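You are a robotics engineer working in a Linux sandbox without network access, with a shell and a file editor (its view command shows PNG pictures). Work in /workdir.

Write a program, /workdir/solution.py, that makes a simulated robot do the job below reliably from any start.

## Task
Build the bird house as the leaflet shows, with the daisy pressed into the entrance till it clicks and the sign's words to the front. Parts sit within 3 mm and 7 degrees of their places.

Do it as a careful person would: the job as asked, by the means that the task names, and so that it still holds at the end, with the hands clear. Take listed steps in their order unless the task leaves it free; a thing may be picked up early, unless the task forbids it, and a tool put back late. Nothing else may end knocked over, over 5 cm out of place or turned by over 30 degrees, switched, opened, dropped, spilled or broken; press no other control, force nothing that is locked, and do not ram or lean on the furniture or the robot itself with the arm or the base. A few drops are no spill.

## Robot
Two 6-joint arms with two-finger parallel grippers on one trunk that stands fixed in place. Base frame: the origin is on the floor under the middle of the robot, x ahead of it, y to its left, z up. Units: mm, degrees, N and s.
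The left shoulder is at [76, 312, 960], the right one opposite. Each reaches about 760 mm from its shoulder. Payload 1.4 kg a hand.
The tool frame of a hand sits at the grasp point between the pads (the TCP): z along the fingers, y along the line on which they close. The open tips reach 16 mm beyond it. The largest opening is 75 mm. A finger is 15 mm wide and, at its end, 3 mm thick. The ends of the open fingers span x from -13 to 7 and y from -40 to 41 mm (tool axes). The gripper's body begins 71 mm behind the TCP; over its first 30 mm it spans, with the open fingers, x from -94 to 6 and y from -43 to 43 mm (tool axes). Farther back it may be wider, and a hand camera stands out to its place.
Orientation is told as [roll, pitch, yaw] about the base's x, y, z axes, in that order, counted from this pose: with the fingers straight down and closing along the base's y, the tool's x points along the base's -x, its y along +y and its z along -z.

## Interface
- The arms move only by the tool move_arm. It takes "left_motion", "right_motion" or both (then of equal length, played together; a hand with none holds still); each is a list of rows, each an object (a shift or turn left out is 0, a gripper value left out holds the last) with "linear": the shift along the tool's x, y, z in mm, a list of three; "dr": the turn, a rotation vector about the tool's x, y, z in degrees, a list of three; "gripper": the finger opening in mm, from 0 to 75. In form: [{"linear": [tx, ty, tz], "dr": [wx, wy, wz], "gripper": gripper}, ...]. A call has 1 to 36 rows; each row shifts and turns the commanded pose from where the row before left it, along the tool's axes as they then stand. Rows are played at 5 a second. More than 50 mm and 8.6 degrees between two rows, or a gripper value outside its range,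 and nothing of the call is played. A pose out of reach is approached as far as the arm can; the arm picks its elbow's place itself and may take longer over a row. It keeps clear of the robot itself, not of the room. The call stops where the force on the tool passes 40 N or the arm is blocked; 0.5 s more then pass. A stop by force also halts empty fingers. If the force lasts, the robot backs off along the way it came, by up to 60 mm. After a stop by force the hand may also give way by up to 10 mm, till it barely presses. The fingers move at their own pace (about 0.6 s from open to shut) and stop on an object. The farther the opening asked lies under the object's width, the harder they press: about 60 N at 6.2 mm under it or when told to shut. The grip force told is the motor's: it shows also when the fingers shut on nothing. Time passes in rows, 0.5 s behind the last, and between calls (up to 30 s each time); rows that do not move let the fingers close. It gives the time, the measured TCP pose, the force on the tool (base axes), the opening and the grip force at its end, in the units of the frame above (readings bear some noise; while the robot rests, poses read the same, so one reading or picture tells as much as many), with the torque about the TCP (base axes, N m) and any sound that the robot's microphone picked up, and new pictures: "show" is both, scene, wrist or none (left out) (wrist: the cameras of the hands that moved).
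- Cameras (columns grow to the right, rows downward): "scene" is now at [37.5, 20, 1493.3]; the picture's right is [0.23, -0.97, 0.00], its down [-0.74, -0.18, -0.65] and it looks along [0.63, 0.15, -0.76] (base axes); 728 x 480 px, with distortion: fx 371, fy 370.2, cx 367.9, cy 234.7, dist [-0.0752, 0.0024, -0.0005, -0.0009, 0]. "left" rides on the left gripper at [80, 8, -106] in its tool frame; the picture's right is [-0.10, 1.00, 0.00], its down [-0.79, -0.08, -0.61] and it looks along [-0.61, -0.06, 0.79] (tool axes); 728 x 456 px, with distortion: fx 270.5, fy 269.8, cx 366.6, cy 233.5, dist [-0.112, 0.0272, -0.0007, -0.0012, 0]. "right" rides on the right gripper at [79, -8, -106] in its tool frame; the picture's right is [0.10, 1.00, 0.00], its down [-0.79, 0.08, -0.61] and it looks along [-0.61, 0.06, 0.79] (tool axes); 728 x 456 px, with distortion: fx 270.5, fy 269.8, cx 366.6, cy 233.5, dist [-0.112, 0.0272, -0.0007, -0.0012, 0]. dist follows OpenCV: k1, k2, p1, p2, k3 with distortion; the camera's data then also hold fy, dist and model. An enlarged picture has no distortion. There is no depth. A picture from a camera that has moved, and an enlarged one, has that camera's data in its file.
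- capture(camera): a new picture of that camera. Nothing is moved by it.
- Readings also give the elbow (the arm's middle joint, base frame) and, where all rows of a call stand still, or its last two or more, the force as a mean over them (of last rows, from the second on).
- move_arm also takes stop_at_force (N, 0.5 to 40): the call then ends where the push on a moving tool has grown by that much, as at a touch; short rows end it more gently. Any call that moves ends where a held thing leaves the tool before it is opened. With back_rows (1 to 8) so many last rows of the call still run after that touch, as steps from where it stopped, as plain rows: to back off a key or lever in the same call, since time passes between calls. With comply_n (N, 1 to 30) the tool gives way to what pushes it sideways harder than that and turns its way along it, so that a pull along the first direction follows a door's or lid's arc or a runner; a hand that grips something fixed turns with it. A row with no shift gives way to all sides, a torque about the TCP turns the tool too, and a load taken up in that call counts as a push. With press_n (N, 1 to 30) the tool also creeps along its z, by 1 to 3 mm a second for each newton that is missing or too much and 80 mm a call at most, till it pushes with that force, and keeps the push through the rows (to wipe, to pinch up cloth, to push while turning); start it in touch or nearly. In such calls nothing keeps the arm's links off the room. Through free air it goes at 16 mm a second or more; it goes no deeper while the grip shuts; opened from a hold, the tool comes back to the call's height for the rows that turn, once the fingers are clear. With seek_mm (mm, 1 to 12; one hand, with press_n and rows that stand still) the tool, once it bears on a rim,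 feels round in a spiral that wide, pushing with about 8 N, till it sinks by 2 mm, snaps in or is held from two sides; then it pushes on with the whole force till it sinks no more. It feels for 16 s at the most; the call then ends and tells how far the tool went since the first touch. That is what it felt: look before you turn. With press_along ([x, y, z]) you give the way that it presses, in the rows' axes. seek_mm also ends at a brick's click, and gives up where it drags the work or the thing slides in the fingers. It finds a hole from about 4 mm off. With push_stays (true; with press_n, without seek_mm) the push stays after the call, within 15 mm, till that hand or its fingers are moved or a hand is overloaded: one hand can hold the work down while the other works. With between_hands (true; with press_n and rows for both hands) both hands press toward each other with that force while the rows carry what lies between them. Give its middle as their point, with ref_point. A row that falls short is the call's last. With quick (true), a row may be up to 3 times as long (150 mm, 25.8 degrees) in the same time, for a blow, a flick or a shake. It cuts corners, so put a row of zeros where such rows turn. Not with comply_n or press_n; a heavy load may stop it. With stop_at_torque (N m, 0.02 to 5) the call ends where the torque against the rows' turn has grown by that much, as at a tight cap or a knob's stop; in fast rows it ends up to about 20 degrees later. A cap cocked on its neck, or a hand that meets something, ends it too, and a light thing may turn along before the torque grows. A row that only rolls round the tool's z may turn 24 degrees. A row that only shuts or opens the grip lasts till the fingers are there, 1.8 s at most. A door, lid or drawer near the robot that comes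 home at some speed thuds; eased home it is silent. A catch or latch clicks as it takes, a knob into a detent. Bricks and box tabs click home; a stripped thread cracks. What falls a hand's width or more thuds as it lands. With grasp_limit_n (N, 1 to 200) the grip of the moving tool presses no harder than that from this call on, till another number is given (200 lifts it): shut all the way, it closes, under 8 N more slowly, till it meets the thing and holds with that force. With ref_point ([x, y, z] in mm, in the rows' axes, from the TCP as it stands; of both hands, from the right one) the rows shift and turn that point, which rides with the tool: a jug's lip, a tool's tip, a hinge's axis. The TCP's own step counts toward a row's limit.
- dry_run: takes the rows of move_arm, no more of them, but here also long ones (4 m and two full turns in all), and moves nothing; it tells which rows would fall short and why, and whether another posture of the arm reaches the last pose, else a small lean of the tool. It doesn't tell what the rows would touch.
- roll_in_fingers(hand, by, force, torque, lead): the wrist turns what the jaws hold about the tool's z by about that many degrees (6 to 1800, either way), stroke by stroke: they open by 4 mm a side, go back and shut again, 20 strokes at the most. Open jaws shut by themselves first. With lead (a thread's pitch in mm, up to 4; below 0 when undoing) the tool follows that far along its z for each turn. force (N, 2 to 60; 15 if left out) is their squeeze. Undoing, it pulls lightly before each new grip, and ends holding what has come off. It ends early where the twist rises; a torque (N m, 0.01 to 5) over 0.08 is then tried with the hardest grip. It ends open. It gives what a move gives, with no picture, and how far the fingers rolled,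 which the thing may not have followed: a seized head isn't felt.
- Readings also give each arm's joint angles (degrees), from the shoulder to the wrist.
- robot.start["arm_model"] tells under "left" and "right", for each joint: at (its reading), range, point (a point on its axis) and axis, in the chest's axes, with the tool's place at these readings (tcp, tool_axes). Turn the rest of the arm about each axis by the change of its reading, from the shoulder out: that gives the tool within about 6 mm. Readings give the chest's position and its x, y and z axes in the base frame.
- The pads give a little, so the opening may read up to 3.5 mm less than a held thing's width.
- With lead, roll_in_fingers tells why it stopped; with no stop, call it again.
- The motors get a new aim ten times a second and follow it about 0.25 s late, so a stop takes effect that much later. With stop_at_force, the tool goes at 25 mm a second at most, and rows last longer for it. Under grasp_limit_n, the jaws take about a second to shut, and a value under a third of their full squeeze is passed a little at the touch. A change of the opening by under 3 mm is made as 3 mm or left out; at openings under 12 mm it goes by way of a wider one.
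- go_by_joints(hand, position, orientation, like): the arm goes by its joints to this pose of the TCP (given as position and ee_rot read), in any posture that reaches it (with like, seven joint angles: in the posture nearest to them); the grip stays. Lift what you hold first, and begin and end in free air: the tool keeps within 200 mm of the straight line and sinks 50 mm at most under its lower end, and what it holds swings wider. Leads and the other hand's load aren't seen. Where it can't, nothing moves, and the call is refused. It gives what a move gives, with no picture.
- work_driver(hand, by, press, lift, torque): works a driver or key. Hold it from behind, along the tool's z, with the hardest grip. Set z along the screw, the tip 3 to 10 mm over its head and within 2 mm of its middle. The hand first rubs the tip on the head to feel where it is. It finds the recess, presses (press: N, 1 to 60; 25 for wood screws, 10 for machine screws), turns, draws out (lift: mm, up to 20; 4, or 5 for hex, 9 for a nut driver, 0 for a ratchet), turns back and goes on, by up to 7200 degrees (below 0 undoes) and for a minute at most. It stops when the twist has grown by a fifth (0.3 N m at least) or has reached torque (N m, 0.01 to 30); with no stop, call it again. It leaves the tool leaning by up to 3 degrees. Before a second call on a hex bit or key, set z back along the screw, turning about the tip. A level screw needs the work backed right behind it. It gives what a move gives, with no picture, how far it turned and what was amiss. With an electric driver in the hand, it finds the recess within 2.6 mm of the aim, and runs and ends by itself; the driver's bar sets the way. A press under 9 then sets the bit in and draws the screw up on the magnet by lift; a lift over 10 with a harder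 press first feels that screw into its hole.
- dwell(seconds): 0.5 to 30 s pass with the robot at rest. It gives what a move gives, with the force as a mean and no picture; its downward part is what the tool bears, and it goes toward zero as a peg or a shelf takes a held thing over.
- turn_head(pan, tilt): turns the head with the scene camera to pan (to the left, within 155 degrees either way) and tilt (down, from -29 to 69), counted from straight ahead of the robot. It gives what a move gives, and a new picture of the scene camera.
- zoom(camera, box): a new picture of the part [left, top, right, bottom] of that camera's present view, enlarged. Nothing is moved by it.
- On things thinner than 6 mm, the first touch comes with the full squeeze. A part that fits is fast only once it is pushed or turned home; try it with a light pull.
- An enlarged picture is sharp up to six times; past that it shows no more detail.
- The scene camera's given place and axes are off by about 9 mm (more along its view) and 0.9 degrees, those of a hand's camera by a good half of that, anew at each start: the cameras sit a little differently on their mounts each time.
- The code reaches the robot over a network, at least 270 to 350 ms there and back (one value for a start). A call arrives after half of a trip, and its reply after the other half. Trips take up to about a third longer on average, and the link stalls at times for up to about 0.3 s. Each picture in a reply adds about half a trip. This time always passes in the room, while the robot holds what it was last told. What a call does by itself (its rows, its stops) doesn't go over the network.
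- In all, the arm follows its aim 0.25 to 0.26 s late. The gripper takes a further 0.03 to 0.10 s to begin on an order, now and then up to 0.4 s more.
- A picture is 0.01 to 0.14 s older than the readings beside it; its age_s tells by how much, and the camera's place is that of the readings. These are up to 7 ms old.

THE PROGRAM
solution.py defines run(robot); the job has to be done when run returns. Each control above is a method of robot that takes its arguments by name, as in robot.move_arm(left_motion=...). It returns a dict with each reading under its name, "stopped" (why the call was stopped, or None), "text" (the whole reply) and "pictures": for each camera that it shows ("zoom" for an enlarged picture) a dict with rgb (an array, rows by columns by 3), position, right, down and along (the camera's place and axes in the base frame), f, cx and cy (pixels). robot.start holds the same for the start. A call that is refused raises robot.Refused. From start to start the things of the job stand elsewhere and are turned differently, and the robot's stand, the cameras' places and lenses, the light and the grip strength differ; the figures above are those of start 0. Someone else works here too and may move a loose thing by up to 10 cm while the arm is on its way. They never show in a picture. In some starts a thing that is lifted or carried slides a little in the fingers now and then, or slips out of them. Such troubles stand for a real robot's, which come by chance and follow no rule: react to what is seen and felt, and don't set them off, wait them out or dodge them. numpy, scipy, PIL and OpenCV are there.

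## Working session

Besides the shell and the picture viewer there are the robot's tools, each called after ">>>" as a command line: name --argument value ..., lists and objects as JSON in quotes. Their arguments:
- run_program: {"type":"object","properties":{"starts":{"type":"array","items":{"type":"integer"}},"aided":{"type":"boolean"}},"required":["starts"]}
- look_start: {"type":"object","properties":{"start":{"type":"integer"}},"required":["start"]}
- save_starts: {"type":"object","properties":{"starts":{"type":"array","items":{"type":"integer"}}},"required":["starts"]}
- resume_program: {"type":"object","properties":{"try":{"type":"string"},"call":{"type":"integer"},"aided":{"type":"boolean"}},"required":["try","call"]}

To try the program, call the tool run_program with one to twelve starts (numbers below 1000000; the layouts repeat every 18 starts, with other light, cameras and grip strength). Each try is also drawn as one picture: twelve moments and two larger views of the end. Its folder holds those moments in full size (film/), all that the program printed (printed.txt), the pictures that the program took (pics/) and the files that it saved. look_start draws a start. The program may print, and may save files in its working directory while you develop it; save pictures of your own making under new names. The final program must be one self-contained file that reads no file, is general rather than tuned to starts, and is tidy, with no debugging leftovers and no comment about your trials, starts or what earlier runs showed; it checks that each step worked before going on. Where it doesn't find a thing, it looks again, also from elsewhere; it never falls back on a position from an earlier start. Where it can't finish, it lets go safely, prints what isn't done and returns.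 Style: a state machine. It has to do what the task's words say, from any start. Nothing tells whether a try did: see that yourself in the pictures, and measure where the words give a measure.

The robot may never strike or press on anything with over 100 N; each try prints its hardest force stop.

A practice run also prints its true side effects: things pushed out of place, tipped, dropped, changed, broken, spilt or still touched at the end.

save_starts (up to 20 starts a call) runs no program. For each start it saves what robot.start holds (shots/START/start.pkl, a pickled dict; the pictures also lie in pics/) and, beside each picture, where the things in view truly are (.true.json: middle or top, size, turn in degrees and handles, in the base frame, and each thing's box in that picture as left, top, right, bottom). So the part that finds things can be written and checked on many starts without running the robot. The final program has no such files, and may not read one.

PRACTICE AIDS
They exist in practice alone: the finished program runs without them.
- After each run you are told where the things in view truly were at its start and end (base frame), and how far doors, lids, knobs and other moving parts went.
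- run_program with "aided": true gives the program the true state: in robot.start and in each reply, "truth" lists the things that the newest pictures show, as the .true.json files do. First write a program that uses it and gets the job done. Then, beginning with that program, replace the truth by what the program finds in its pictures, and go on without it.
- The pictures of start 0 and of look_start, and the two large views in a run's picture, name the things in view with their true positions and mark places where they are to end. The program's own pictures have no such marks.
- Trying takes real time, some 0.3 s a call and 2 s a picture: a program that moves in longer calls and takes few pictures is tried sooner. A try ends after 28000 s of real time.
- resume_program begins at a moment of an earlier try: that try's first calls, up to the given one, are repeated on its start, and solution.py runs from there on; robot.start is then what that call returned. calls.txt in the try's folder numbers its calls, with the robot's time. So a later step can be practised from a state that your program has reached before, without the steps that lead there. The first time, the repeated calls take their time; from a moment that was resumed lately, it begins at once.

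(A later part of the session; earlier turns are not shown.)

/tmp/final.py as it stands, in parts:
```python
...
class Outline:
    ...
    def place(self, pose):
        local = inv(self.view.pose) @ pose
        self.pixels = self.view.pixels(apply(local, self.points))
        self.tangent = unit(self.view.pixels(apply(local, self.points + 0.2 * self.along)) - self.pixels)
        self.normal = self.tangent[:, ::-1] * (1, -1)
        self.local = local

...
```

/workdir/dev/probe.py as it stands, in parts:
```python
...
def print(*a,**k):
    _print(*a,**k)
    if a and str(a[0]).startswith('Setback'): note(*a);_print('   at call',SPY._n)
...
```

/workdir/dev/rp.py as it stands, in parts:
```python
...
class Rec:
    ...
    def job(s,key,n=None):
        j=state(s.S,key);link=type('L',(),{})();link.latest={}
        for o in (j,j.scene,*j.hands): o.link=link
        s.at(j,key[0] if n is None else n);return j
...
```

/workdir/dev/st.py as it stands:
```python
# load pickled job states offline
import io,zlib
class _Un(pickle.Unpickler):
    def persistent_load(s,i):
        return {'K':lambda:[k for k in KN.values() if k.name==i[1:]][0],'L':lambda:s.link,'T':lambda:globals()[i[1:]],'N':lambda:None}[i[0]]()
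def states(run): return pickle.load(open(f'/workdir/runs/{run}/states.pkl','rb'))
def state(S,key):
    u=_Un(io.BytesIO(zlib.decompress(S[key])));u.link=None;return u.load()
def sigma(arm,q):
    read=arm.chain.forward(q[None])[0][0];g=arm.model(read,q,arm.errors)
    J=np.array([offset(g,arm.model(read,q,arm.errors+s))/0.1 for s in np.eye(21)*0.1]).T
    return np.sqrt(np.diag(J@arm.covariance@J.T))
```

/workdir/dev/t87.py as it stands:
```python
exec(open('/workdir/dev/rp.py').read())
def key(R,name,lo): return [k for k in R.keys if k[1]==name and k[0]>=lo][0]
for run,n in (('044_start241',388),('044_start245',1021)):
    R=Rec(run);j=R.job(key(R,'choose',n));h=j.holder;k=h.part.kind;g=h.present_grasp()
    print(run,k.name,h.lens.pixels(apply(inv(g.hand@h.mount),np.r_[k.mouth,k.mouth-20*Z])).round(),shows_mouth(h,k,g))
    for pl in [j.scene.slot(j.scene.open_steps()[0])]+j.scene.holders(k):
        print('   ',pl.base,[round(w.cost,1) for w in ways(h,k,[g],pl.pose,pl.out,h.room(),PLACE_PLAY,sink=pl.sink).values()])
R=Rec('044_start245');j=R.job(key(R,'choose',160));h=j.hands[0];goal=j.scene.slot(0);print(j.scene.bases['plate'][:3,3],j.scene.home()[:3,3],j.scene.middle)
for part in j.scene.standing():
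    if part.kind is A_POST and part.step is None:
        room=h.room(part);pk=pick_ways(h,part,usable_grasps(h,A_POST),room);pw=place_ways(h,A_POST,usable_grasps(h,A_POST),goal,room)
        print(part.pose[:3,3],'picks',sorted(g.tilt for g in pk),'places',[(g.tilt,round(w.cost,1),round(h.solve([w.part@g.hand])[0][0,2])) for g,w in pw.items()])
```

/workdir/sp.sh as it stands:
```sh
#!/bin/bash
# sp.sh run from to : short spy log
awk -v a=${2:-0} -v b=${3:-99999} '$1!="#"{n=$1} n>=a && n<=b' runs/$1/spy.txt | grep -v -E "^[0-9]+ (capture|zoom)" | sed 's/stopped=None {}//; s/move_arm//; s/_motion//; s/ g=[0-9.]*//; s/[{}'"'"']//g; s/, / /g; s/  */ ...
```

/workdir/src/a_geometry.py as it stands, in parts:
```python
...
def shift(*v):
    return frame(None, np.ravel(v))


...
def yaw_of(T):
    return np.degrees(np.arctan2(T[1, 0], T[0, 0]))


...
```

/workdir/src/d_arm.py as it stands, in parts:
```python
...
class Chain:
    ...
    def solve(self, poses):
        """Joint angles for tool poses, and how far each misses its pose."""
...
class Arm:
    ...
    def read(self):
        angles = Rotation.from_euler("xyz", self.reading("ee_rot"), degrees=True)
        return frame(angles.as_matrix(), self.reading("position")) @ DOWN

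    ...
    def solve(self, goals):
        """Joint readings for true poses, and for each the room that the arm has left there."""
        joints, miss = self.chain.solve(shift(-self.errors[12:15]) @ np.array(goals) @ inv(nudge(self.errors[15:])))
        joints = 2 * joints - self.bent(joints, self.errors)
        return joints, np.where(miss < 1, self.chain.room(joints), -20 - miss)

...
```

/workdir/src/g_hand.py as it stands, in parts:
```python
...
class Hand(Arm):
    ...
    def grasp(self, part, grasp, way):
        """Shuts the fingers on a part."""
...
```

```bash
cd /workdir && ./sp.sh 044_start242 341 366 220; awk '$1>=341 && $1<=360' runs/044_start242/vision.txt; echo; ./sp.sh 044_start242 286 300 220
```

```text
341 turn_head pan: 0 tilt: 52 t=701.9 p=[195.6 -523.9 1019.1] r=[0.0 -5.2 -55.1] f=[-0.2 0.7 0.3] gap=75.1 
# choose side wall None
# plan_righting side wall None
# pick side wall 5 L71/40
345 left: 18 t=709.4 p=[511.5 423.5 904.8] r=[0.1 -42.8 5.6] f=[4.4 -0.1 1.2] gap=75.1 
348 left: 3 t=712.7 p=[517.3 425.6 885.4] r=[1.3 -42.9 4.5] f=[-0.1 0.5 1.2] gap=75.1 
349 left: 1 t=713.9 p=[516.1 425.8 883.9] r=[1.2 -42.6 4.7] f=[-3.3 -1.3 -0.4] gap=75.1 
350 left: 6 t=716.0 p=[522.4 426.6 860.8] r=[1.7 -42.1 4.4] f=[0.7 0.5 2.6] gap=75.1 
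351 left: 1 t=717.8 p=[522.7 426.1 860.7] r=[1.5 -41.9 4.5] f=[-2.4 0.0 1.5] gap=69.6 
352 left: 6 t=719.9 p=[514.0 423.9 877.7] r=[0.6 -39.1 5.4] f=[-0.7 -0.4 -4.6] gap=69.6 
# steady side wall 5 L71/40
# carry side wall 5 L71/40
353 left: 18 t=724.6 p=[553.3 106.1 1037.5] r=[25.8 -33.1 -99.6] f=[2.5 4.5 2.0] gap=69.6 
356 dwell seconds: 1 t=727.7 p=[195.6 -523.8 1019.1] r=[0.0 -5.2 -55.1] f=[0.9 0.0 0.3] gap=75.1 
# holderr [ 4.3 0. -3.7 -0.1 -2.2 0.2]
# Setback: the plate or board is not where it was.
# recover side wall 5 L71/40
# survey side wall 5 L71/40
360 left: 34 t=741.7 p=[370.0 430.3 1007.2] r=[-7.5 -4.6 -10.0] f=[1.3 1.0 1.1] gap=69.6 TEXT left hand out of reach approached as far as the arm can: row 20 (row 20: joint 4 at its end (1 is at the shoulder); short by 9
# Setback: the left arm was stopped on its way.
# recover side wall None
# survey side wall None
361 left: 16 t=746.2 p=[190.5 523.5 1022.3] r=[0.1 -4.6 54.9] f=[1.2 2.3 1.4] gap=69.6 
362 turn_head pan: 0 tilt: 52 t=747.6 p=[195.6 -523.8 1019.1] r=[0.0 -5.2 -55.1] f=[1.2 -0.5 0.3] gap=75.1 
# Setback: the left board is not to be seen.
# recover side wall None
# survey side wall None
365 turn_head pan: 18 tilt: 52 t=753.3 p=[195.6 -523.8 1019.1] r=[0.0 -5.2 -55.1] f=[-1.2 -0.1 1.1] gap=75.1 
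342 plate sup=0.98 n=164 d=[-0.   -0.01 -0.04 -0.    0.    0.  ] at=[474.6  36.8 766. ] yaw=-90.2 up=1.00
342 left sup=0.79 n=374 d=[-0.05 -0.58  0.02  0.    0.   -0.12] at=[558.1 364.6 756. ] yaw=-86.4 up=1.00
342 right sup=0.72 n=162 d=[ 0.02 -0.    0.01  0.   -0.    0.02] at=[ 552.2 -240.   756. ] yaw=-89.9 up=1.00
343 bird sup=0.60 n=17 d=[ 0.25  0.    2.02  0.01  0.31 -0.  ] at=[545.8  -1.4 756.6] yaw=13.7 up=0.00
344 post sup=0.96 n=110 d=[ 0.13 -0.09 -0.06 -0.82  0.08 -1.66] at=[454.1  -5.2 765.2] yaw=178.9 up=1.00
344 post sup=0.76 n=90 d=[-0.06 -0.33 -0.12  0.85  0.32 -0.62] at=[538.4  -5.5 765.3] yaw=-0.5 up=1.00
344 post sup=0.76 n=90 d=[-0.13 -0.13 -0.19  0.15  0.04 -0.34] at=[538.3  -5.5 765.8] yaw=-0.5 up=1.00
344 post sup=0.82 n=121 d=[-0.16  0.01 -0.23  0.26  0.12  0.18] at=[539.2  78.6 765.8] yaw=-0.2 up=1.00
344 post sup=0.86 n=122 d=[-0.12 -0.11 -0.26  0.33  0.14 -0.29] at=[455.4  79.  765.7] yaw=0.5 up=1.00
344 side wall sup=0.96 n=20 d=[ 0.35 -0.1   0.15  0.47 -0.11 -0.02] at=[496.8  -5.3 765.7] yaw=-0.2 up=1.00
346 left sup=0.87 n=135 d=[-3.42 -0.39 -2.43 -0.1   0.75  0.15] at=[557.5 368.  753.6] yaw=-86.2 up=1.00
346 left sup=0.87 n=135 d=[-3.42 -0.38 -2.42 -0.09  0.75  0.14] at=[557.5 368.  753.6] yaw=-86.3 up=1.00
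347 side wall sup=0.97 n=39 d=[ 1.11  0.03  1.03  0.05 -0.06 -0.11] at=[533.  431.2 755.5] yaw=93.7 up=1.00
347 side wall sup=0.97 n=39 d=[ 1.17  0.02  1.05  0.03 -0.08 -0.16] at=[533.  431.2 755.6] yaw=93.6 up=1.00
359 side wall sup=0.50 n=70 d=[ 0.13 -0.73  0.62 -0.15  0.04  0.2 ] at=[573.9 102.2 934.9] yaw=2.1 up=0.96
359 side wall sup=0.59 n=68 d=[-0.47 -1.35  0.1   0.18 -0.02  0.17] at=[573.5 101.6 934.2] yaw=2.1 up=0.96
359 side wall sup=0.79 n=70 d=[-0.32 -1.82 -0.45  2.25  0.17  0.07] at=[573.8 101.1 933.7] yaw=2.0 up=0.96
359 plate sup=0.28 n=97 d=[-0.65 -0.26  0.19 -0.01 -0.07 -0.25] at=[474.3  37.5 766.2] yaw=-90.5 up=1.00
359 plate sup=0.27 n=97 d=[-1.71 -0.61  0.2  -0.04 -0.14  0.05] at=[474.   38.6 766.2] yaw=-90.2 up=1.00
359 plate sup=0.35 n=74 d=[-1.74  5.3  -1.12  0.3   0.68  0.35] at=[479.9  19.  773.3] yaw=-89.9 up=1.00
359 plate sup=0.35 n=79 d=[-0.5   0.73 -0.71  0.06  0.14 -0.04] at=[480.6  19.5 772.6] yaw=-89.9 up=1.00
359 plate sup=0.29 n=125 d=[ 0.37 -0.13 -0.15  0.05  0.03 -0.24] at=[479.8  18.6 773.1] yaw=-90.1 up=1.00
359 house sup=0.25 n=657 d=[ 1.63 -1.72  0.07  0.21  0.1   0.65] at=[472.9  35.2 766.1] yaw=-89.6 up=1.00
359 house sup=0.27 n=622 d=[ 0.38  2.75 -0.62 -0.03 -0.01  0.51] at=[477.4  36.4 765.4] yaw=-89.7 up=1.00
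359 house sup=0.33 n=390 d=[1.5  4.8  0.77 0.04 0.8  1.85] at=[459.8  15.7 766.8] yaw=-88.4 up=1.00
359 house sup=0.33 n=381 d=[ 4.1   0.48  1.09  0.21 -0.05  0.24] at=[460.4  11.7 763.6] yaw=-88.1 up=1.00
359 house sup=0.29 n=755 d=[ 0.35  0.22 -0.76  0.04  0.25  0.28] at=[460.6  11.4 762.9] yaw=-87.8 up=1.00

286 left: 8 t=603.3 p=[424.9 66.0 889.5] r=[-2.7 -32.6 3.0] f=[1.2 -0.7 -0.2] gap=28.1 
# check post 3 L20/30
# seat (np.True_ array([ 0.8 0.2 -0. -0.2 -0.5 1. ]))
# survey post 3 L20/30
289 left: 36 t=613.1 p=[273.9 501.6 995.9] r=[2.5 -9.0 45.0] f=[1.8 1.1 1.4] gap=28.1 
290 left: 7 t=615.4 p=[196.5 526.5 1016.7] r=[-0.1 -4.9 55.0] f=[-1.8 -1.0 -2.4] gap=28.1 
291 turn_head pan: 0 tilt: 52 t=616.8 p=[195.6 -523.9 1019.1] r=[0.0 -5.2 -55.1] f=[-0.5 0.0 0.1] gap=75.1 
# choose post None
# plan_righting post None
# pick side wall 4 L71/45
294 left: 27 t=625.4 p=[518.7 289.9 906.0] r=[-1.5 -48.3 6.4] f=[4.1 0.3 -0.3] gap=75.1 
297 left: 3 t=628.3 p=[525.2 290.1 887.4] r=[-1.2 -48.1 6.2] f=[-0.1 -0.2 0.3] gap=75.1 
298 left: 1 t=629.5 p=[523.5 290.2 883.6] r=[-0.6 -48.1 5.9] f=[-3.5 -0.1 0.2] gap=75.1 
299 left: 1 t=630.6 p=[523.0 290.1 883.4] r=[-0.2 -47.8 5.7] f=[-2.3 -0.5 -0.7] gap=75.1 
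300 left: 1 t=631.6 p=[523.4 289.8 883.9] r=[-0.3 -47.9 5.8] f=[-2.3 -0.4 -0.7] gap=75.1 
```

```bash
cd /workdir && cat dev/t86.py; python dev/t86.py | tail -40; python dev/t87.py; ./sp.sh 044_start245 160 200 260
```

```text
exec(open('/workdir/dev/rp.py').read())
import os
T=collections.defaultdict(list);C=collections.defaultdict(list)
for d in sorted(glob.glob('/workdir/runs/03[6-9]*')+glob.glob('/workdir/runs/04[2-4]*')):
    run=d.split('/')[-1]
    if not os.path.exists(d+'/states.pkl'): continue
    S,PL=states(run);keys=list(S);keys=[k for k in keys if k[1]!='held']
    for k,key in enumerate(keys[:-1]):
        if key[1] in('insert','pick'):
            try: a=state(S,key)
            except Exception as e: break
            ps=[p for p in PL if key[0]<p[0]<=keys[k+1][0]][1 if key[1]=='pick' else 0:]
            if ps: T[key[1],a.part.kind.name,a.plan.goal.step if key[1]=='insert' else '',a.plan.arm.name].append((round(min(p[4][2] for p in ps)),run[2:3]+run[9:],keys[k+1][0]-key[0],round(a.plan.cost,1)))
for k,v in sorted(T.items(),key=str):
    v.sort();print(k,len(v),'cost',np.percentile([x[3] for x in v],[10,50,90,100]),[x for x in v if x[0]<34][:7])
('insert', 'bird', 13, 'left') 2 cost [2.53 2.65 2.77 2.8 ] []
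('insert', 'bird', 13, 'right') 77 cost [2.1  2.4  3.84 5.4 ] [(25, '8149', 16, np.float64(2.5)), (27, '4239', 12, np.float64(2.5)), (29, '9152', 16, np.float64(3.8))]
('insert', 'bird', None, 'right') 44 cost [ 6.3  12.25 21.91 30.8 ] []
('insert', 'daisy', 8, 'right') 69 cost [2.5  2.7  3.52 4.6 ] []
('insert', 'entrance gable', 7, 'left') 69 cost [1.8 2.  2.2 4. ] []
('insert', 'fence', 10, 'left') 23 cost [2.3 2.5 3.1 3.1] []
('insert', 'fence', 10, 'right') 46 cost [1.6  2.25 2.95 5.9 ] []
('insert', 'fence', 11, 'right') 70 cost [1.49 2.3  3.11 9.1 ] []
('insert', 'fence', None, 'left') 3 cost [7.84 8.   8.24 8.3 ] []
('insert', 'fence', None, 'right') 37 cost [4.2 6.7 7.1 7.3] []
('insert', 'plain gable', 6, 'left') 69 cost [2.  2.2 2.5 2.9] [(25, '6133', 37, np.float64(2.5)), (27, '2223', 33, np.float64(2.8)), (28, '8151', 28, np.float64(2.8))]
('insert', 'post', 0, 'left') 54 cost [0.9  1.1  1.37 3.6 ] [(16, '4245', 32, np.float64(1.8))]
('insert', 'post', 0, 'right') 21 cost [0.8 1.2 1.6 2.2] []
('insert', 'post', 1, 'left') 72 cost [0.7 0.8 1.  1.3] []
('insert', 'post', 2, 'left') 72 cost [0.7  0.7  0.99 1.2 ] []
('insert', 'post', 3, 'left') 72 cost [0.6 0.7 0.8 0.9] []
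('insert', 'post', None, 'left') 1 cost [0.3 0.3 0.3 0.3] []
('insert', 'roof', 12, 'right') 71 cost [0.7 1.1 1.4 3.3] [(16, '4236', 46, np.float64(1.2))]
('insert', 'roof', None, 'right') 1 cost [6.2 6.2 6.2 6.2] []
('insert', 'side wall', 4, 'left') 72 cost [2.3 2.5 3.1 5.4] []
('insert', 'side wall', 5, 'left') 72 cost [2.11 2.4  3.55 5.  ] []
('insert', 'side wall', None, 'left') 1 cost [13.5 13.5 13.5 13.5] []
('insert', 'sign', 9, 'left') 4 cost [3.71 4.25 5.49 6.  ] []
('insert', 'sign', 9, 'right') 65 cost [2.4 2.8 3.3 5.7] [(33, '4240', 16, np.float64(5.7))]
('pick', 'bird', '', 'left') 2 cost [2.53 2.65 2.77 2.8 ] []
('pick', 'bird', '', 'right') 154 cost [ 2.2   3.15 21.7  30.8 ] [(32, '3226', 8, np.float64(30.8))]
('pick', 'daisy', '', 'right') 70 cost [2.5  2.7  3.51 4.6 ] []
('pick', 'entrance gable', '', 'left') 70 cost [1.8 2.  2.2 4. ] []
('pick', 'fence', '', 'left') 26 cost [2.3  2.5  5.45 8.3 ] []
('pick', 'fence', '', 'right') 145 cost [1.6 2.4 6.7 9.1] []
('pick', 'plain gable', '', 'left') 70 cost [2.   2.2  2.51 3.1 ] []
('pick', 'post', '', 'left') 268 cost [0.7 0.8 1.2 1.8] []
('pick', 'post', '', 'right') 21 cost [0.8 1.2 1.6 2.2] [(26, '9155', 9, np.float64(2.2))]
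('pick', 'roof', '', 'right') 72 cost [0.8  1.1  1.49 3.3 ] []
('pick', 'side wall', '', 'left') 145 cost [ 2.2   2.5   3.82 13.5 ] []
('pick', 'sign', '', 'left') 4 cost [3.71 4.25 5.49 6.  ] [(27, '9165', 13, np.float64(4.3)), (30, '2219', 9, np.float64(4.2)), (33, '6132', 12, np.float64(6.0))]
('pick', 'sign', '', 'right') 65 cost [2.4 2.8 3.3 5.7] []
044_start241 plain gable [[287.  21.]
 [402.   8.]
 [287.  -6.]
 [398. -18.]] False
    plate [np.float64(0.9)]
    left [np.float64(0.3)]
044_start245 side wall [[342.  65.]
 [356. 154.]
 [343.  50.]
 [356. 137.]] True
    plate []
    left []
    left []
[444.6    4.67 766.  ] [447.04   7.86 766.  ] [532.04 -20.14 756.  ]
[428.94 214.34 767.8 ] picks [-30, -30, -20, -20, -10, -10, 0, 0, 10, 10, 20, 20, 30, 30, 40, 40, 50, 50] places [(30, np.float64(4.0), 42), (40, np.float64(1.1), 40), (50, np.float64(0.9), 57), (30, np.float64(3.9), 43), (40, np.float64(1.1), 41), (50, np.float64(1.0), 57)]
[421.46 283.75 767.75] picks [-40, -30, -30, -20, -20, -10, -10, 0, 0, 10, 10, 20, 20, 30, 30, 40, 40, 50, 50] places [(30, np.float64(4.0), 42), (40, np.float64(1.1), 40), (50, np.float64(0.9), 57), (30, np.float64(3.9), 43), (40, np.float64(1.1), 41), (50, np.float64(1.0), 57)]
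[413.63 353.29 767.81] picks [-30, -30, -20, -20, -10, -10, 0, 0, 10, 10, 20, 20, 30, 30, 40, 40, 50, 50] places [(30, np.float64(4.0), 42), (40, np.float64(1.1), 40), (50, np.float64(0.9), 57), (30, np.float64(3.9), 43), (40, np.float64(1.1), 41), (50, np.float64(1.0), 57)]
# choose post None
# plan_righting post None
# pick post 0 L20/40
169 left: 35 t=369.7 p=[404.7 228.3 876.1] r=[1.8 -36.3 7.8] f=[0.3 -0.1 1.0] gap=34.4 
172 left: 3 t=372.6 p=[414.5 229.7 858.8] r=[2.1 -35.7 6.7] f=[-2.0 -0.1 1.0] gap=34.4 
173 left: 6 t=374.6 p=[432.2 231.1 839.1] r=[1.5 -36.1 7.2] f=[-3.1 0.1 0.8] gap=34.4 
174 left: 1 t=375.9 p=[432.4 230.7 839.1] r=[1.1 -36.0 7.1] f=[-0.9 -0.7 0.2] gap=19.2 
175 left: 6 t=377.9 p=[432.2 230.7 868.9] r=[1.2 -35.9 7.0] f=[0.4 -0.4 -0.7] gap=19.2 
# steady post 0 L20/40
# carry post 0 L20/40
176 left: 27 t=384.3 p=[516.1 -13.1 874.5] r=[-6.3 -36.3 -84.4] f=[1.0 0.9 1.8] gap=19.2 
179 dwell seconds: 1 t=387.2 p=[195.9 -525.3 1018.6] r=[0.0 -5.0 -54.6] f=[1.0 -0.4 0.8] gap=28.2 
# holderr [1. 0.1 0.2 0.8 0.2 0.2]
# mouth [[-8.3 -3.7 16.0]] rot [0.4 0.3 1.1] lag [-3. -0.4 1.3]
# insert post 0 L20/40
183 left: 4 t=391.4 p=[512.8 -15.9 862.9] r=[-9.1 -35.5 -83.2] f=[2.7 -1.3 0.0] gap=19.2 TEXT left hand out of reach approached as far as the arm can: row 3 (row 3: the arm cant take that pose from this posture; short by 3.0 mm and 0.0 degrees)
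184 left: 4 t=392.5 p=[520.6 -21.1 880.2] r=[-5.5 -37.4 -85.6] f=[2.9 -2.1 0.5] gap=19.2 TEXT left hand out of reach approached as far as the arm can: row 1 (row 1: the arm cant take that pose from this posture; short by 9.0 mm and 1.0 degrees)
185 left: 2 t=393.6 p=[522.4 -24.0 874.0] r=[-5.1 -37.7 -86.1] f=[1.6 -0.8 0.1] gap=19.2 TEXT left hand out of reach approached as far as the arm can: row 1 (row 1: the arm cant take that pose from this posture; short by 9.0 mm and 1.0 degrees)
# holderr [1. 0.2 0.2 0.8 0.2 0.1]
# mouth [[-2.3 -8.1 15.0]] rot [ 1.8 -1.1 -0. ] lag [0. 0. 0.]
189 left: 4 t=398.4 p=[518.0 -21.9 865.9] r=[-6.8 -36.8 -85.1] f=[-2.2 1.3 -0.5] gap=19.2 TEXT left hand out of reach approached as far as the arm can: row 2 (row 2: the arm cant take that pose from this posture; short by 5.0 mm and 1.0 degrees)
190 left: 4 t=399.4 p=[518.2 -21.7 865.8] r=[-6.8 -36.8 -85.1] f=[-1.2 1.4 0.5] gap=19.2 TEXT left hand out of reach approached as far as the arm can: row 1 (row 1: the arm cant take that pose from this posture; short by 16.0 mm and 0.0 degrees)
191 left: 2 t=400.5 p=[518.2 -21.7 865.8] r=[-6.8 -36.8 -85.1] f=[-1.8 0.5 0.6] gap=19.2 TEXT left hand out of reach approached as far as the arm can: row 1 (row 1: the arm cant take that pose from this posture; short by 17.0 mm and 0.0 degrees)
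# felt [0.0,0.0,6.2]
192 left: 6 t=401.9 p=[518.3 -21.4 873.2] r=[-6.5 -37.0 -85.2] f=[-2.5 1.7 0.0] gap=19.2 TEXT left hand out of reach approached as far as the arm can: row 3 (row 3: the arm cant take that pose from this posture; short by 9.0 mm and 0.0 degrees)
193 left: 4 t=402.9 p=[520.8 -23.1 878.5] r=[-5.4 -37.6 -85.9] f=[-4.9 3.2 0.2] gap=19.2 TEXT left hand out of reach approached as far as the arm can: row 1 (row 1: the arm cant take that pose from this posture; short by 15.0 mm and 1.0 degrees)
194 left: 2 t=404.0 p=[519.6 -22.5 878.0] r=[-5.8 -37.3 -85.6] f=[-3.6 1.0 0.0] gap=19.2 TEXT left hand out of reach approached as far as the arm can: row 1 (row 1: the arm cant take that pose from this posture; short by 18.0 mm and 2.0 degrees)
# felt [0.0,0.0,18.6]
195 left: 6 t=405.4 p=[516.9 -20.7 881.4] r=[-6.3 -37.0 -85.4] f=[-1.0 0.7 0.3] gap=19.2 TEXT left hand out of reach approached as far as the arm can: row 3 (row 3: the arm cant take that pose from this posture; short by 8.0 mm and 0.0 degrees)
196 left: 4 t=406.5 p=[519.6 -22.3 880.3] r=[-5.6 -37.4 -85.8] f=[-1.9 1.2 0.7] gap=19.2 TEXT left hand out of reach approached as far as the arm can: row 1 (row 1: the arm cant take that pose from this posture; short by 17.0 mm and 1.0 degrees)
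199 dwell seconds: 1 t=409.3 p=[195.9 -525.2 1018.8] r=[0.0 -5.0 -54.6] f=[0.6 0.1 -0.6] gap=28.2 
```

```bash
cd /workdir && cat > dev/t88.py <<'E'
exec(open('/workdir/dev/rp.py').read())
R=Rec('044_start245')
for k in R.keys:
    if 160<=k[0]<=190 and k[1] in('pick','carry','insert'):
        j=R.job(k);h=j.hands[0];P=j.plan
        H=P.place.part@P.grasp.hand
        print(k,H[:3,3],yaw_of(H),h.solve([H,shift(0,0,15)@H,shift(0,0,29)@H,shift(0,0,56)@H]),'errors',h.errors.round(1))
for p in R.PL:
    if 175<=p[0]<=186: print(p[0],p[4],p[3][:3,3],p[2][:3,3])
print(h.chain.points,h.chain.tool[:3,3],h.chain.rest)
E
python dev/t88.py; awk '$1>=176 && $1<=188' runs/044_start245/vision.txt; grep -c . runs/044_start245/printed.txt
```

```text
(168, 'pick') [508.14 -36.12 848.3 ] 89.35671036769683 (array([[ 28.23,  64.1 ,  40.31,  59.07,  56.26, -53.42],
       [ 28.23,  64.28,  36.54,  62.66,  56.26, -53.42],
       [ 28.23,  65.06,  31.81,  66.61,  56.26, -53.42],
       [ 28.23,  70.82,  14.03,  78.27,  56.28, -53.26]]), array([ 12.65,  10.77,   8.41, -21.2 ])) errors [ -0.1   0.1  -0.4  -4.5  -1.3  -2.3   0.    0.2  -0.1  -0.2  -0.1   0.1 -24.4  -9.8   0.    0.5   0.3  -0.7  -0.1   0.2   0. ]
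(175, 'carry') [508.14 -36.12 848.3 ] 89.35671036769683 (array([[ 28.22,  64.09,  40.33,  59.05,  56.26, -53.42],
       [ 28.22,  64.26,  36.57,  62.64,  56.26, -53.42],
       [ 28.22,  65.03,  31.85,  66.58,  56.26, -53.42],
       [ 28.23,  70.82,  14.01,  78.26,  56.28, -53.27]]), array([ 12.67,  10.79,   8.43, -21.18])) errors [ -0.1   0.   -0.4  -4.5  -1.3  -2.2   0.    0.2  -0.1  -0.1  -0.1   0.1 -24.3  -9.6   0.    0.4   0.4  -0.7  -0.1   0.2   0. ]
(182, 'insert') [508.14 -36.12 848.3 ] 89.35671036769683 (array([[ 28.41,  65.84,  36.68,  60.84,  56.25, -53.31],
       [ 28.41,  66.41,  32.14,  64.8 ,  56.25, -53.31],
       [ 28.41,  68.06,  25.62,  69.65,  56.25, -53.31],
       [ 28.42,  73.76,   8.  ,  81.13,  56.28, -53.12]]), array([ 10.84,   8.57,   5.31, -25.33])) errors [  0.    0.5  -0.9  -4.5  -1.4  -2.2  -0.1   0.2  -0.1  -0.1  -0.2   0.  -25.8  -7.   -0.8  -0.2  -1.   -2.6  -0.2   0.2   0.1]
175 [ 14.5   9.5 125.   11.9 103.6  17.8] [432.2 230.7 868.9] [434.15 229.82 872.96]
176 [ 28.   64.9  31.3  67.4  56.6 -53.4] [516.1 -13.1 874.5] [515.42 -15.97 871.84]
183 [ 28.3  72.6  18.6  74.9  55.9 -53.6] [512.8 -15.9 862.9] [512.8 -15.9 862.9]
184 [ 28.4  70.9  18.4  73.3  55.9 -53.8] [520.6 -21.1 880.2] [520.6 -21.1 880.2]
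185 [ 28.5  70.4  21.   70.9  55.8 -53.8] [522.4 -24.  874. ] [522.4 -24.  874. ]
[[  60.1  300.   919. ]
 [  77.4  310.   959.9]
 [ 100.   323.  1222.6]
 [ 317.6  448.5 1245.3]
 [ 352.2  468.4 1171.6]
 [ 318.1  449.1 1136. ]] [ 274.2  450.1 1005. ] [-29.97   5.66  92.93  81.07  90.46 -29.63]
182 post sup=0.70 n=169 d=[ 0.87  0.66  0.81  0.53 -0.17  0.65] at=[508.7 -34.9 794.9] yaw=-89.7 up=1.00
182 post sup=0.71 n=169 d=[ 0.86  0.66  0.84  0.55 -0.02  0.67] at=[508.7 -34.9 794.9] yaw=-89.7 up=1.00
182 post sup=0.71 n=169 d=[ 0.87  0.66  0.84  0.55 -0.02  0.67] at=[508.7 -34.9 794.9] yaw=-89.7 up=1.00
182 plate sup=0.93 n=125 d=[ 4.88  4.32  2.06 -0.12  0.06 -0.19] at=[448.9  -0.3 768.1] yaw=-90.8 up=1.00
182 plate sup=0.93 n=125 d=[ 4.87  4.32  2.06 -0.12  0.05 -0.19] at=[448.9  -0.3 768.1] yaw=-90.8 up=1.00
188 post sup=0.70 n=170 d=[ 0.88  0.64  0.8   0.54 -0.16  0.59] at=[514.5 -44.6 796.9] yaw=-90.7 up=1.00
188 post sup=0.70 n=169 d=[ 0.9   0.64  0.79  0.56 -0.01  0.62] at=[514.5 -44.6 796.9] yaw=-90.7 up=1.00
188 post sup=0.70 n=169 d=[0.92 0.64 0.77 0.57 0.07 0.62] at=[514.5 -44.6 796.9] yaw=-90.7 up=1.00
188 plate sup=0.21 n=98 d=[-2.47 -1.33  0.36  0.03  0.24  0.22] at=[445.3   5.5 767.5] yaw=-90.5 up=1.00
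188 plate sup=0.31 n=121 d=[ 4.05 -4.42  2.55 -0.21 -0.19  0.1 ] at=[442.1  -0.9 769.7] yaw=-90.6 up=1.00
188 plate sup=0.92 n=101 d=[ 7.62 -6.97  3.8  -0.07  0.1   0.  ] at=[459.1  -4.5 770.9] yaw=-90.7 up=1.00
188 plate sup=0.84 n=136 d=[-0.14  0.18  0.26  0.05 -0.09  0.01] at=[459.3  -4.3 771.2] yaw=-90.7 up=1.00
18
```

```bash
cd /workdir && for f in runs/03[6-9]*/spy.txt runs/04[2-4]*/spy.txt; do awk -v f=$f '/^# (pick|carry|insert|release|check|survey|recover|turn_plate|set_right|take_bearings|search|stow|steady)/{s=$0} /out of reach/{c[s]++; if(!(s in first)) first[s]=$1} END{for(k in c) print substr(f,6,12),k,c[k],"at",first[k]}' $f; done
```

```text
043_start235 # steady daisy 8 R30/-20 1 at 466
044_start236 # insert roof 12 R14/0.0 5 at 827
044_start240 # pick daisy 8 R30/-10 1 at 462
044_start242 # survey side wall 5 L71/40 1 at 360
044_start245 # recover post 0 L20/40 1 at 216
044_start245 # insert post 0 L20/40 15 at 183
```

```bash
cd /workdir && ./sp.sh 044_start236 805 870 190 | cut -c1-190 | head -70; ./sp.sh 044_start245 200 235 200
```

```text
# choose roof None
# steady roof 12 R14/0.0
# carry roof 12 R14/0.0
807 right: 36 t=1530.0 p=[502.9 -137.0 1057.2] r=[-3.0 -33.1 -10.3] f=[-5.5 -4.0 -4.9] gap=12.8 
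808 right: 14 t=1533.7 p=[465.6 75.8 992.6] r=[0.3 -38.7 0.5] f=[0.0 -1.1 -0.9] gap=12.8 
# holderr [-0.2 -0.1 -0.8 0. -0.1 -0.4]
# mouth [[2.3 -0.8 19.9] [2.3 -0.8 19.4]] rot [-0.4 0.4 0. ] lag [ 1.5 -2.6 -1.6]
# insert roof 12 R14/0.0
812 right: 1 t=1537.9 p=[462.5 71.2 986.8] r=[-0.4 -37.7 0.7] f=[3.5 4.9 1.6] gap=12.8 
813 right: 4 t=1539.6 p=[463.4 70.3 977.1] r=[-0.2 -37.9 0.5] f=[6.2 7.3 2.1] gap=12.8 
# holderr [-0.2 -0.1 -0.8 0. -0. -0.4]
# mouth [[-4.9 2.6 -0.0] [-5.3 2.6 1.4]] rot [ 1. -1.2 0.3] lag [-2.6 -0.8 -5. ]
817 right: 4 t=1550.5 p=[466.6 73.1 992.8] r=[-0.7 -39.1 0.4] f=[1.7 2.8 -1.6] gap=12.8 
818 right: 4 t=1552.2 p=[466.1 74.9 980.3] r=[-1.2 -38.8 0.8] f=[0.1 0.8 -1.1] gap=12.8 
# holderr [-0.2 -0.1 -0.8 0. -0. -0.4]
# mouth [[-2.3 -2.0 5.6] [-2.4 -2.0 5.3]] rot [-0.2 -0.2 0.1] lag [-1.8 0.7 -5.7]
822 right: 4 t=1562.2 p=[462.4 76.0 992.3] r=[-1.0 -39.0 0.8] f=[-0.3 0.7 -0.5] gap=12.8 
823 right: 4 t=1563.9 p=[464.4 78.0 976.8] r=[-1.5 -38.6 1.1] f=[-3.7 -5.9 -1.8] gap=12.8 
# holderr [-0.2 -0.1 -0.8 0. -0.1 -0.4]
# mouth [[1.5 2.0 5.0] [1.2 2.0 3.5]] rot [-1.1 0.6 0.2] lag [-2.7 0.1 -7. ]
827 right: 4 t=1573.9 p=[463.7 77.9 989.6] r=[-0.7 -39.2 0.6] f=[-0.7 -1.7 -1.2] gap=12.8 TEXT right hand out of reach approached as far as the arm can: row 3 (row 3: the arm cant take that 
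828 right: 4 t=1575.5 p=[463.4 76.0 976.8] r=[-1.5 -37.6 0.7] f=[-2.1 -1.5 -1.0] gap=12.8 
# holderr [-0.2 -0.1 -0.8 0. -0. -0.4]
# mouth [[0.4 5.1 4.2] [0.6 5.1 4.1]] rot [-0. 0.6 -0.1] lag [-5.5 -0. -4.3]
832 right: 4 t=1581.4 p=[463.1 75.2 990.6] r=[-0.4 -38.4 0.0] f=[0.1 0.4 -0.9] gap=12.8 TEXT right hand out of reach approached as far as the arm can: row 3 (row 3: the arm cant take that po
833 right: 4 t=1583.0 p=[469.9 75.4 976.8] r=[0.4 -37.4 -0.4] f=[4.7 5.7 0.3] gap=12.8 
# holderr [-0.2 -0.1 -0.8 0. -0. -0.4]
# mouth [[1.1 -1.2 3.0] [1.1 -1.2 3.5]] rot [ 0.3 -0.9 0. ] lag [-3.9 -0.5 -4.6]
837 right: 4 t=1589.2 p=[470.6 74.1 974.6] r=[-0.2 -37.9 -0.3] f=[4.8 6.2 -0.2] gap=12.8 
# lead -2.6 -> [-0.7 -2.3 1.3 -0.2 -0.4 -0.3]
838 right: 20 t=1594.1 p=[471.0 75.9 972.9] r=[0.1 -38.3 -0.3] f=[0.8 -0.3 0.3] gap=12.8 
# rub -5.5 -> [ 1.2 -2.9 -0.3 -0.6 -0.7 -0.1]
# felt [0.0,0.0,1.3]
839 right: 5 t=1595.8 p=[470.8 74.5 988.5] r=[0.7 -38.6 -0.7] f=[-0.4 -0.2 -1.6] gap=12.8 TEXT right hand out of reach approached as far as the arm can: row 4 (row 4: the arm cant take that 
840 right: 4 t=1597.4 p=[468.8 74.1 986.4] r=[0.0 -38.3 -0.1] f=[-0.1 -0.7 -0.2] gap=12.8 
841 right: 2 t=1598.7 p=[467.7 73.1 973.5] r=[-1.1 -37.5 0.5] f=[1.8 3.0 -0.4] gap=12.8 
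# holderr [-0.2 -0.1 -0.8 0. -0. -0.4]
# mouth [[-3.7 -0.8 -0.6] [-4.8 -0.8 -0.2]] rot [0.3 0.3 0.9] lag [-5.2 1.4 -5.3]
# felt [0.0,0.0,0.7]
# felt [0.0,0.0,0.7]
845 right: 4 t=1604.4 p=[467.4 72.9 989.6] r=[-0.1 -38.2 -0.1] f=[-0.6 -1.1 -1.3] gap=12.8 TEXT right hand out of reach approached as far as the arm can: row 3 (row 3: the arm cant take that
846 right: 4 t=1605.4 p=[467.5 73.5 990.1] r=[0.0 -38.3 -0.1] f=[-0.5 -0.2 -1.0] gap=12.8 TEXT right hand out of reach approached as far as the arm can: row 1 (row 1: the arm cant take that 
847 right: 2 t=1606.7 p=[467.0 78.3 981.8] r=[0.0 -38.5 -1.0] f=[-0.2 0.2 -0.7] gap=12.8 
# holderr [-0.2 -0.1 -0.8 0. -0. -0.4]
# mouth [[1.7 -1.6 8.8] [2.9 -1.6 7.9]] rot [-0.6 -0.5 -0.9] lag [-0.9 0.4 -0.1]
# felt [0.0,0.0,1.5]
851 right: 4 t=1616.4 p=[465.7 76.9 967.6] r=[-1.1 -37.9 0.2] f=[2.3 1.9 0.1] gap=12.8 
# lead -2.6 -> [ 0.2 -0.4 -6.9 -0.1 0.3 -0.4]
852 right: 2 t=1617.7 p=[465.7 77.1 963.7] r=[-1.2 -37.8 0.3] f=[2.5 1.0 0.1] gap=12.8 
# lead -5.5 -> [ 0.4 -0.3 -10.7 0. 0.4 -0.3]
853 right: 4 t=1619.3 p=[467.3 78.0 957.8] r=[-1.0 -38.3 0.0] f=[3.0 2.3 0.2] gap=12.8 
854 right: 2 t=1620.6 p=[466.9 77.7 957.8] r=[-0.8 -38.5 -0.1] f=[5.3 6.5 3.2] gap=12.8 
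855 right: 1 t=1621.7 p=[467.2 77.6 959.2] r=[-1.1 -38.5 0.1] f=[0.7 1.0 0.4] gap=12.8 
856 right: 1 t=1622.8 p=[466.8 77.2 959.9] r=[-1.2 -38.4 0.1] f=[2.5 4.9 1.0] gap=12.8 
857 right: 1 t=1623.8 p=[465.8 77.1 959.8] r=[-1.3 -37.9 0.2] f=[-0.8 -1.5 -1.2] gap=12.8 
# push_home [ 0.3 0.2 3. -0.1 0.5 -0.5]
# release roof 12 R14/0.0
858 right: 1 t=1625.2 p=[465.9 77.3 959.9] r=[-1.2 -37.9 0.2] f=[-0.2 -1.0 -0.7] gap=21.8 
859 right: 8 t=1627.7 p=[438.2 80.0 993.6] r=[-0.8 -38.0 0.1] f=[-4.3 -7.2 -3.2] gap=21.8 
# check roof 12 R14/0.0
# seat (np.True_ array([-0.7 0.4 1.9 -0.5 -0.3 -0.7]))
# survey roof 12 R14/0.0
862 right: 36 t=1638.5 p=[328.9 -489.9 1022.3] r=[-4.9 -10.7 -41.3] f=[0.9 -1.0 1.0] gap=21.8 
863 right: 11 t=1641.6 p=[193.4 -523.0 1015.7] r=[0.5 -4.9 -55.4] f=[2.0 -1.1 1.3] gap=21.8 
864 turn_head pan: 0 tilt: 52 t=1642.9 p=[193.4 -523.0 1015.6] r=[0.5 -4.8 -55.4] f=[1.2 -1.3 0.2] gap=21.8 
# holderr [0.9 0.1 0.3 0.6 0.2 0.2]
# mouth [[10.0 13.8 31.2]] rot [ 0.9 -0.8 -0.4] lag [0.1 0.7 0.7]
# felt [0.0,0.0,28.3]
# felt [0.0,0.0,28.3]
203 left: 6 t=414.5 p=[511.1 -17.8 864.6] r=[-9.1 -35.6 -83.8] f=[3.5 -1.6 -2.0] gap=19.2 TEXT left hand out of reach approached as far as the arm can: row 3 (row 3: the arm cant take that pose from t
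204 left: 4 t=416.1 p=[511.5 -17.1 903.8] r=[-2.8 -38.6 -87.1] f=[-0.2 -0.4 -0.3] gap=19.2 
205 left: 2 t=417.4 p=[507.8 -14.9 891.9] r=[-4.7 -37.7 -85.9] f=[1.8 0.1 -0.7] gap=19.2 
# holderr [1. 0.2 0.1 0.6 0.1 0. ]
# mouth [[-2.1 -7.3 38.0]] rot [ 2.1 -1. 0.3] lag [10.6 -1.2 10. ]
# felt [0.0,0.0,22.6]
# felt [0.0,0.0,22.6]
209 left: 4 t=422.1 p=[511.1 -16.0 885.3] r=[-7.8 -36.1 -83.8] f=[4.7 -1.9 0.1] gap=19.2 TEXT left hand out of reach approached as far as the arm can: row 3 (row 3: the arm cant take that pose from th
210 left: 4 t=423.1 p=[515.2 -17.9 891.7] r=[-6.1 -37.1 -84.8] f=[4.3 -1.5 1.8] gap=19.2 TEXT left hand out of reach approached as far as the arm can: row 1 (row 1: the arm cant take that pose from th
211 left: 2 t=424.2 p=[513.7 -17.1 882.7] r=[-7.2 -36.3 -84.5] f=[2.3 -1.2 0.2] gap=19.2 TEXT left hand out of reach approached as far as the arm can: row 1 (row 1: the arm cant take that pose from th
# holderr [1. 0.1 0.2 0.6 0.1 0.1]
# Setback: the plate or board is not where it was.
# recover post 0 L20/40
215 left: 4 t=431.6 p=[512.2 -16.3 880.0] r=[-7.8 -36.0 -84.1] f=[2.0 -0.7 0.0] gap=19.2 
216 left: 6 t=433.3 p=[516.7 -18.3 906.0] r=[-4.6 -37.8 -86.1] f=[-1.8 0.6 0.8] gap=19.2 TEXT left hand out of reach approached as far as the arm can: row 4 (row 4: the arm cant take that pose from th
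# Setback: the left arm was stopped on its way.
# recover post 0 L20/40
# survey post 0 L20/40
217 left: 36 t=441.6 p=[258.0 526.9 1023.6] r=[-1.2 -7.1 40.3] f=[3.1 0.7 -0.5] gap=19.2 
218 left: 4 t=443.3 p=[194.2 526.1 1023.5] r=[1.6 -4.5 54.8] f=[2.7 3.4 1.5] gap=19.2 
219 turn_head pan: 0 tilt: 52 t=444.6 p=[195.8 -525.2 1019.0] r=[0.0 -5.0 -54.6] f=[0.5 -0.4 -0.3] gap=28.2 
# choose post None
# steady post 0 L20/0.0
# carry post 0 L20/0.0
```

```bash
cd /workdir && cat dev/t82.py; ls dev/t8[4-5].py; head -30 dev/t84.py dev/t85.py; grep -n "slid\|SLIDE" runs/043_start229/spy.txt runs/044_start238/spy.txt runs/044_start239/spy.txt
```

```text
exec(open('/workdir/dev/show.py').read().split("if __name__")[0])
ims=[]
for a in sys.argv[1:]:
    run,c=a.split(':');ims+=show(run,[int(c)])
sheet(ims,3,size=(582,365))
dev/t84.py
dev/t85.py
==> dev/t84.py <==
exec(open('/workdir/dev/rp.py').read())
import os
out=[]
for d in sorted(glob.glob('/workdir/runs/03[6-9]*')+glob.glob('/workdir/runs/04[2-4]*')):
    run=d.split('/')[-1]
    if not os.path.exists(d+'/states.pkl'): continue
    S,PL=states(run);keys=list(S);L=pickle.load(open(d+'/log.pkl','rb'));spy=open(d+'/spy.txt').read()
    for k,key in enumerate(keys):
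        if key[1]=='pick' and keys[k+1][1]=='steady':
            try: a=state(S,keys[k+1])
            except Exception as e: break
            if a.part.kind not in PANELS or a.plan.grasp.width<60: continue
            nxt=[q for q in keys[k+1:] if q[1] in('insert','recover')][0];b=state(S,nxt)
            ha=a.plan.arm;hb=[h for h in b.hands if h.name==ha.name][0]
            ch=offset(inv(ha.first_hold),inv(hb.hold))
            e=[e for e in L if key[0]<e[0]<=keys[k+1][0] and e[1]==a.part.kind.name];P=max(e[-2:],key=lambda e:e[5])[4]
            ps=[p for p in PL if key[0]<p[0]<=keys[k+1][0]];g,l=ps[-2][3],ps[-1][3];dd=offset(g,l)
            H=ha.model(g,ps[-2][4],ha.errors);lean=np.degrees(np.arcsin(P[:3,2]@unit(H[:3,2]*(1,1,0))))
            miss=offset(H,P@a.plan.grasp.hand)
            out.append((abs(ch[4]),f'{run} {key[0]} {a.part.kind.name[:5]} {a.plan.grasp.tilt} rot {ch[4]:.1f} lean {lean:.1f} rise {(l-g)[2,3]:.0f} pitch {dd[4]:.1f} lag {offset(g,ps[-2][2]).round(1)} f {ps[-2][5]}'))
out.sort(reverse=True);print(len(out))
for o in out[:16]+out[100:108]: print(o[1])

==> dev/t85.py <==
exec(open('/workdir/dev/rp.py').read())
R=Rec('044_start245')
for p in R.PL:
    if 160<p[0]<215: print(p[0],p[1],p[4].round(1),(p[2]-p[3])[:3,3].round(1))
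runs/043_start229/spy.txt:819:# Setback: the fence has slid in the fingers.
runs/044_start238/spy.txt:239:# SLIDE post 3.8 -0.0
runs/044_start238/spy.txt:304:# SLIDE post 12.5 -2.5
runs/044_start238/spy.txt:321:# Setback: the post has slid in the fingers.
runs/044_start238/spy.txt:390:# SLIDE side wall 3.3 0.0
runs/044_start238/spy.txt:943:# Setback: the fence has slid in the fingers.
runs/044_start238/spy.txt:2111:# SLIDE fence 4.2 0.6
runs/044_start239/spy.txt:773:# SLIDE fence 2.9 -2.1
runs/044_start239/spy.txt:831:# SLIDE fence 9.7 -2.3
runs/044_start239/spy.txt:847:# Setback: the fence has slid in the fingers.
runs/044_start239/spy.txt:864:# Setback: the fence has slid in the fingers.
runs/044_start239/spy.txt:922:# SLIDE roof 4.8 -2.5
runs/044_start239/spy.txt:983:# SLIDE bird 2.0 -0.0
```

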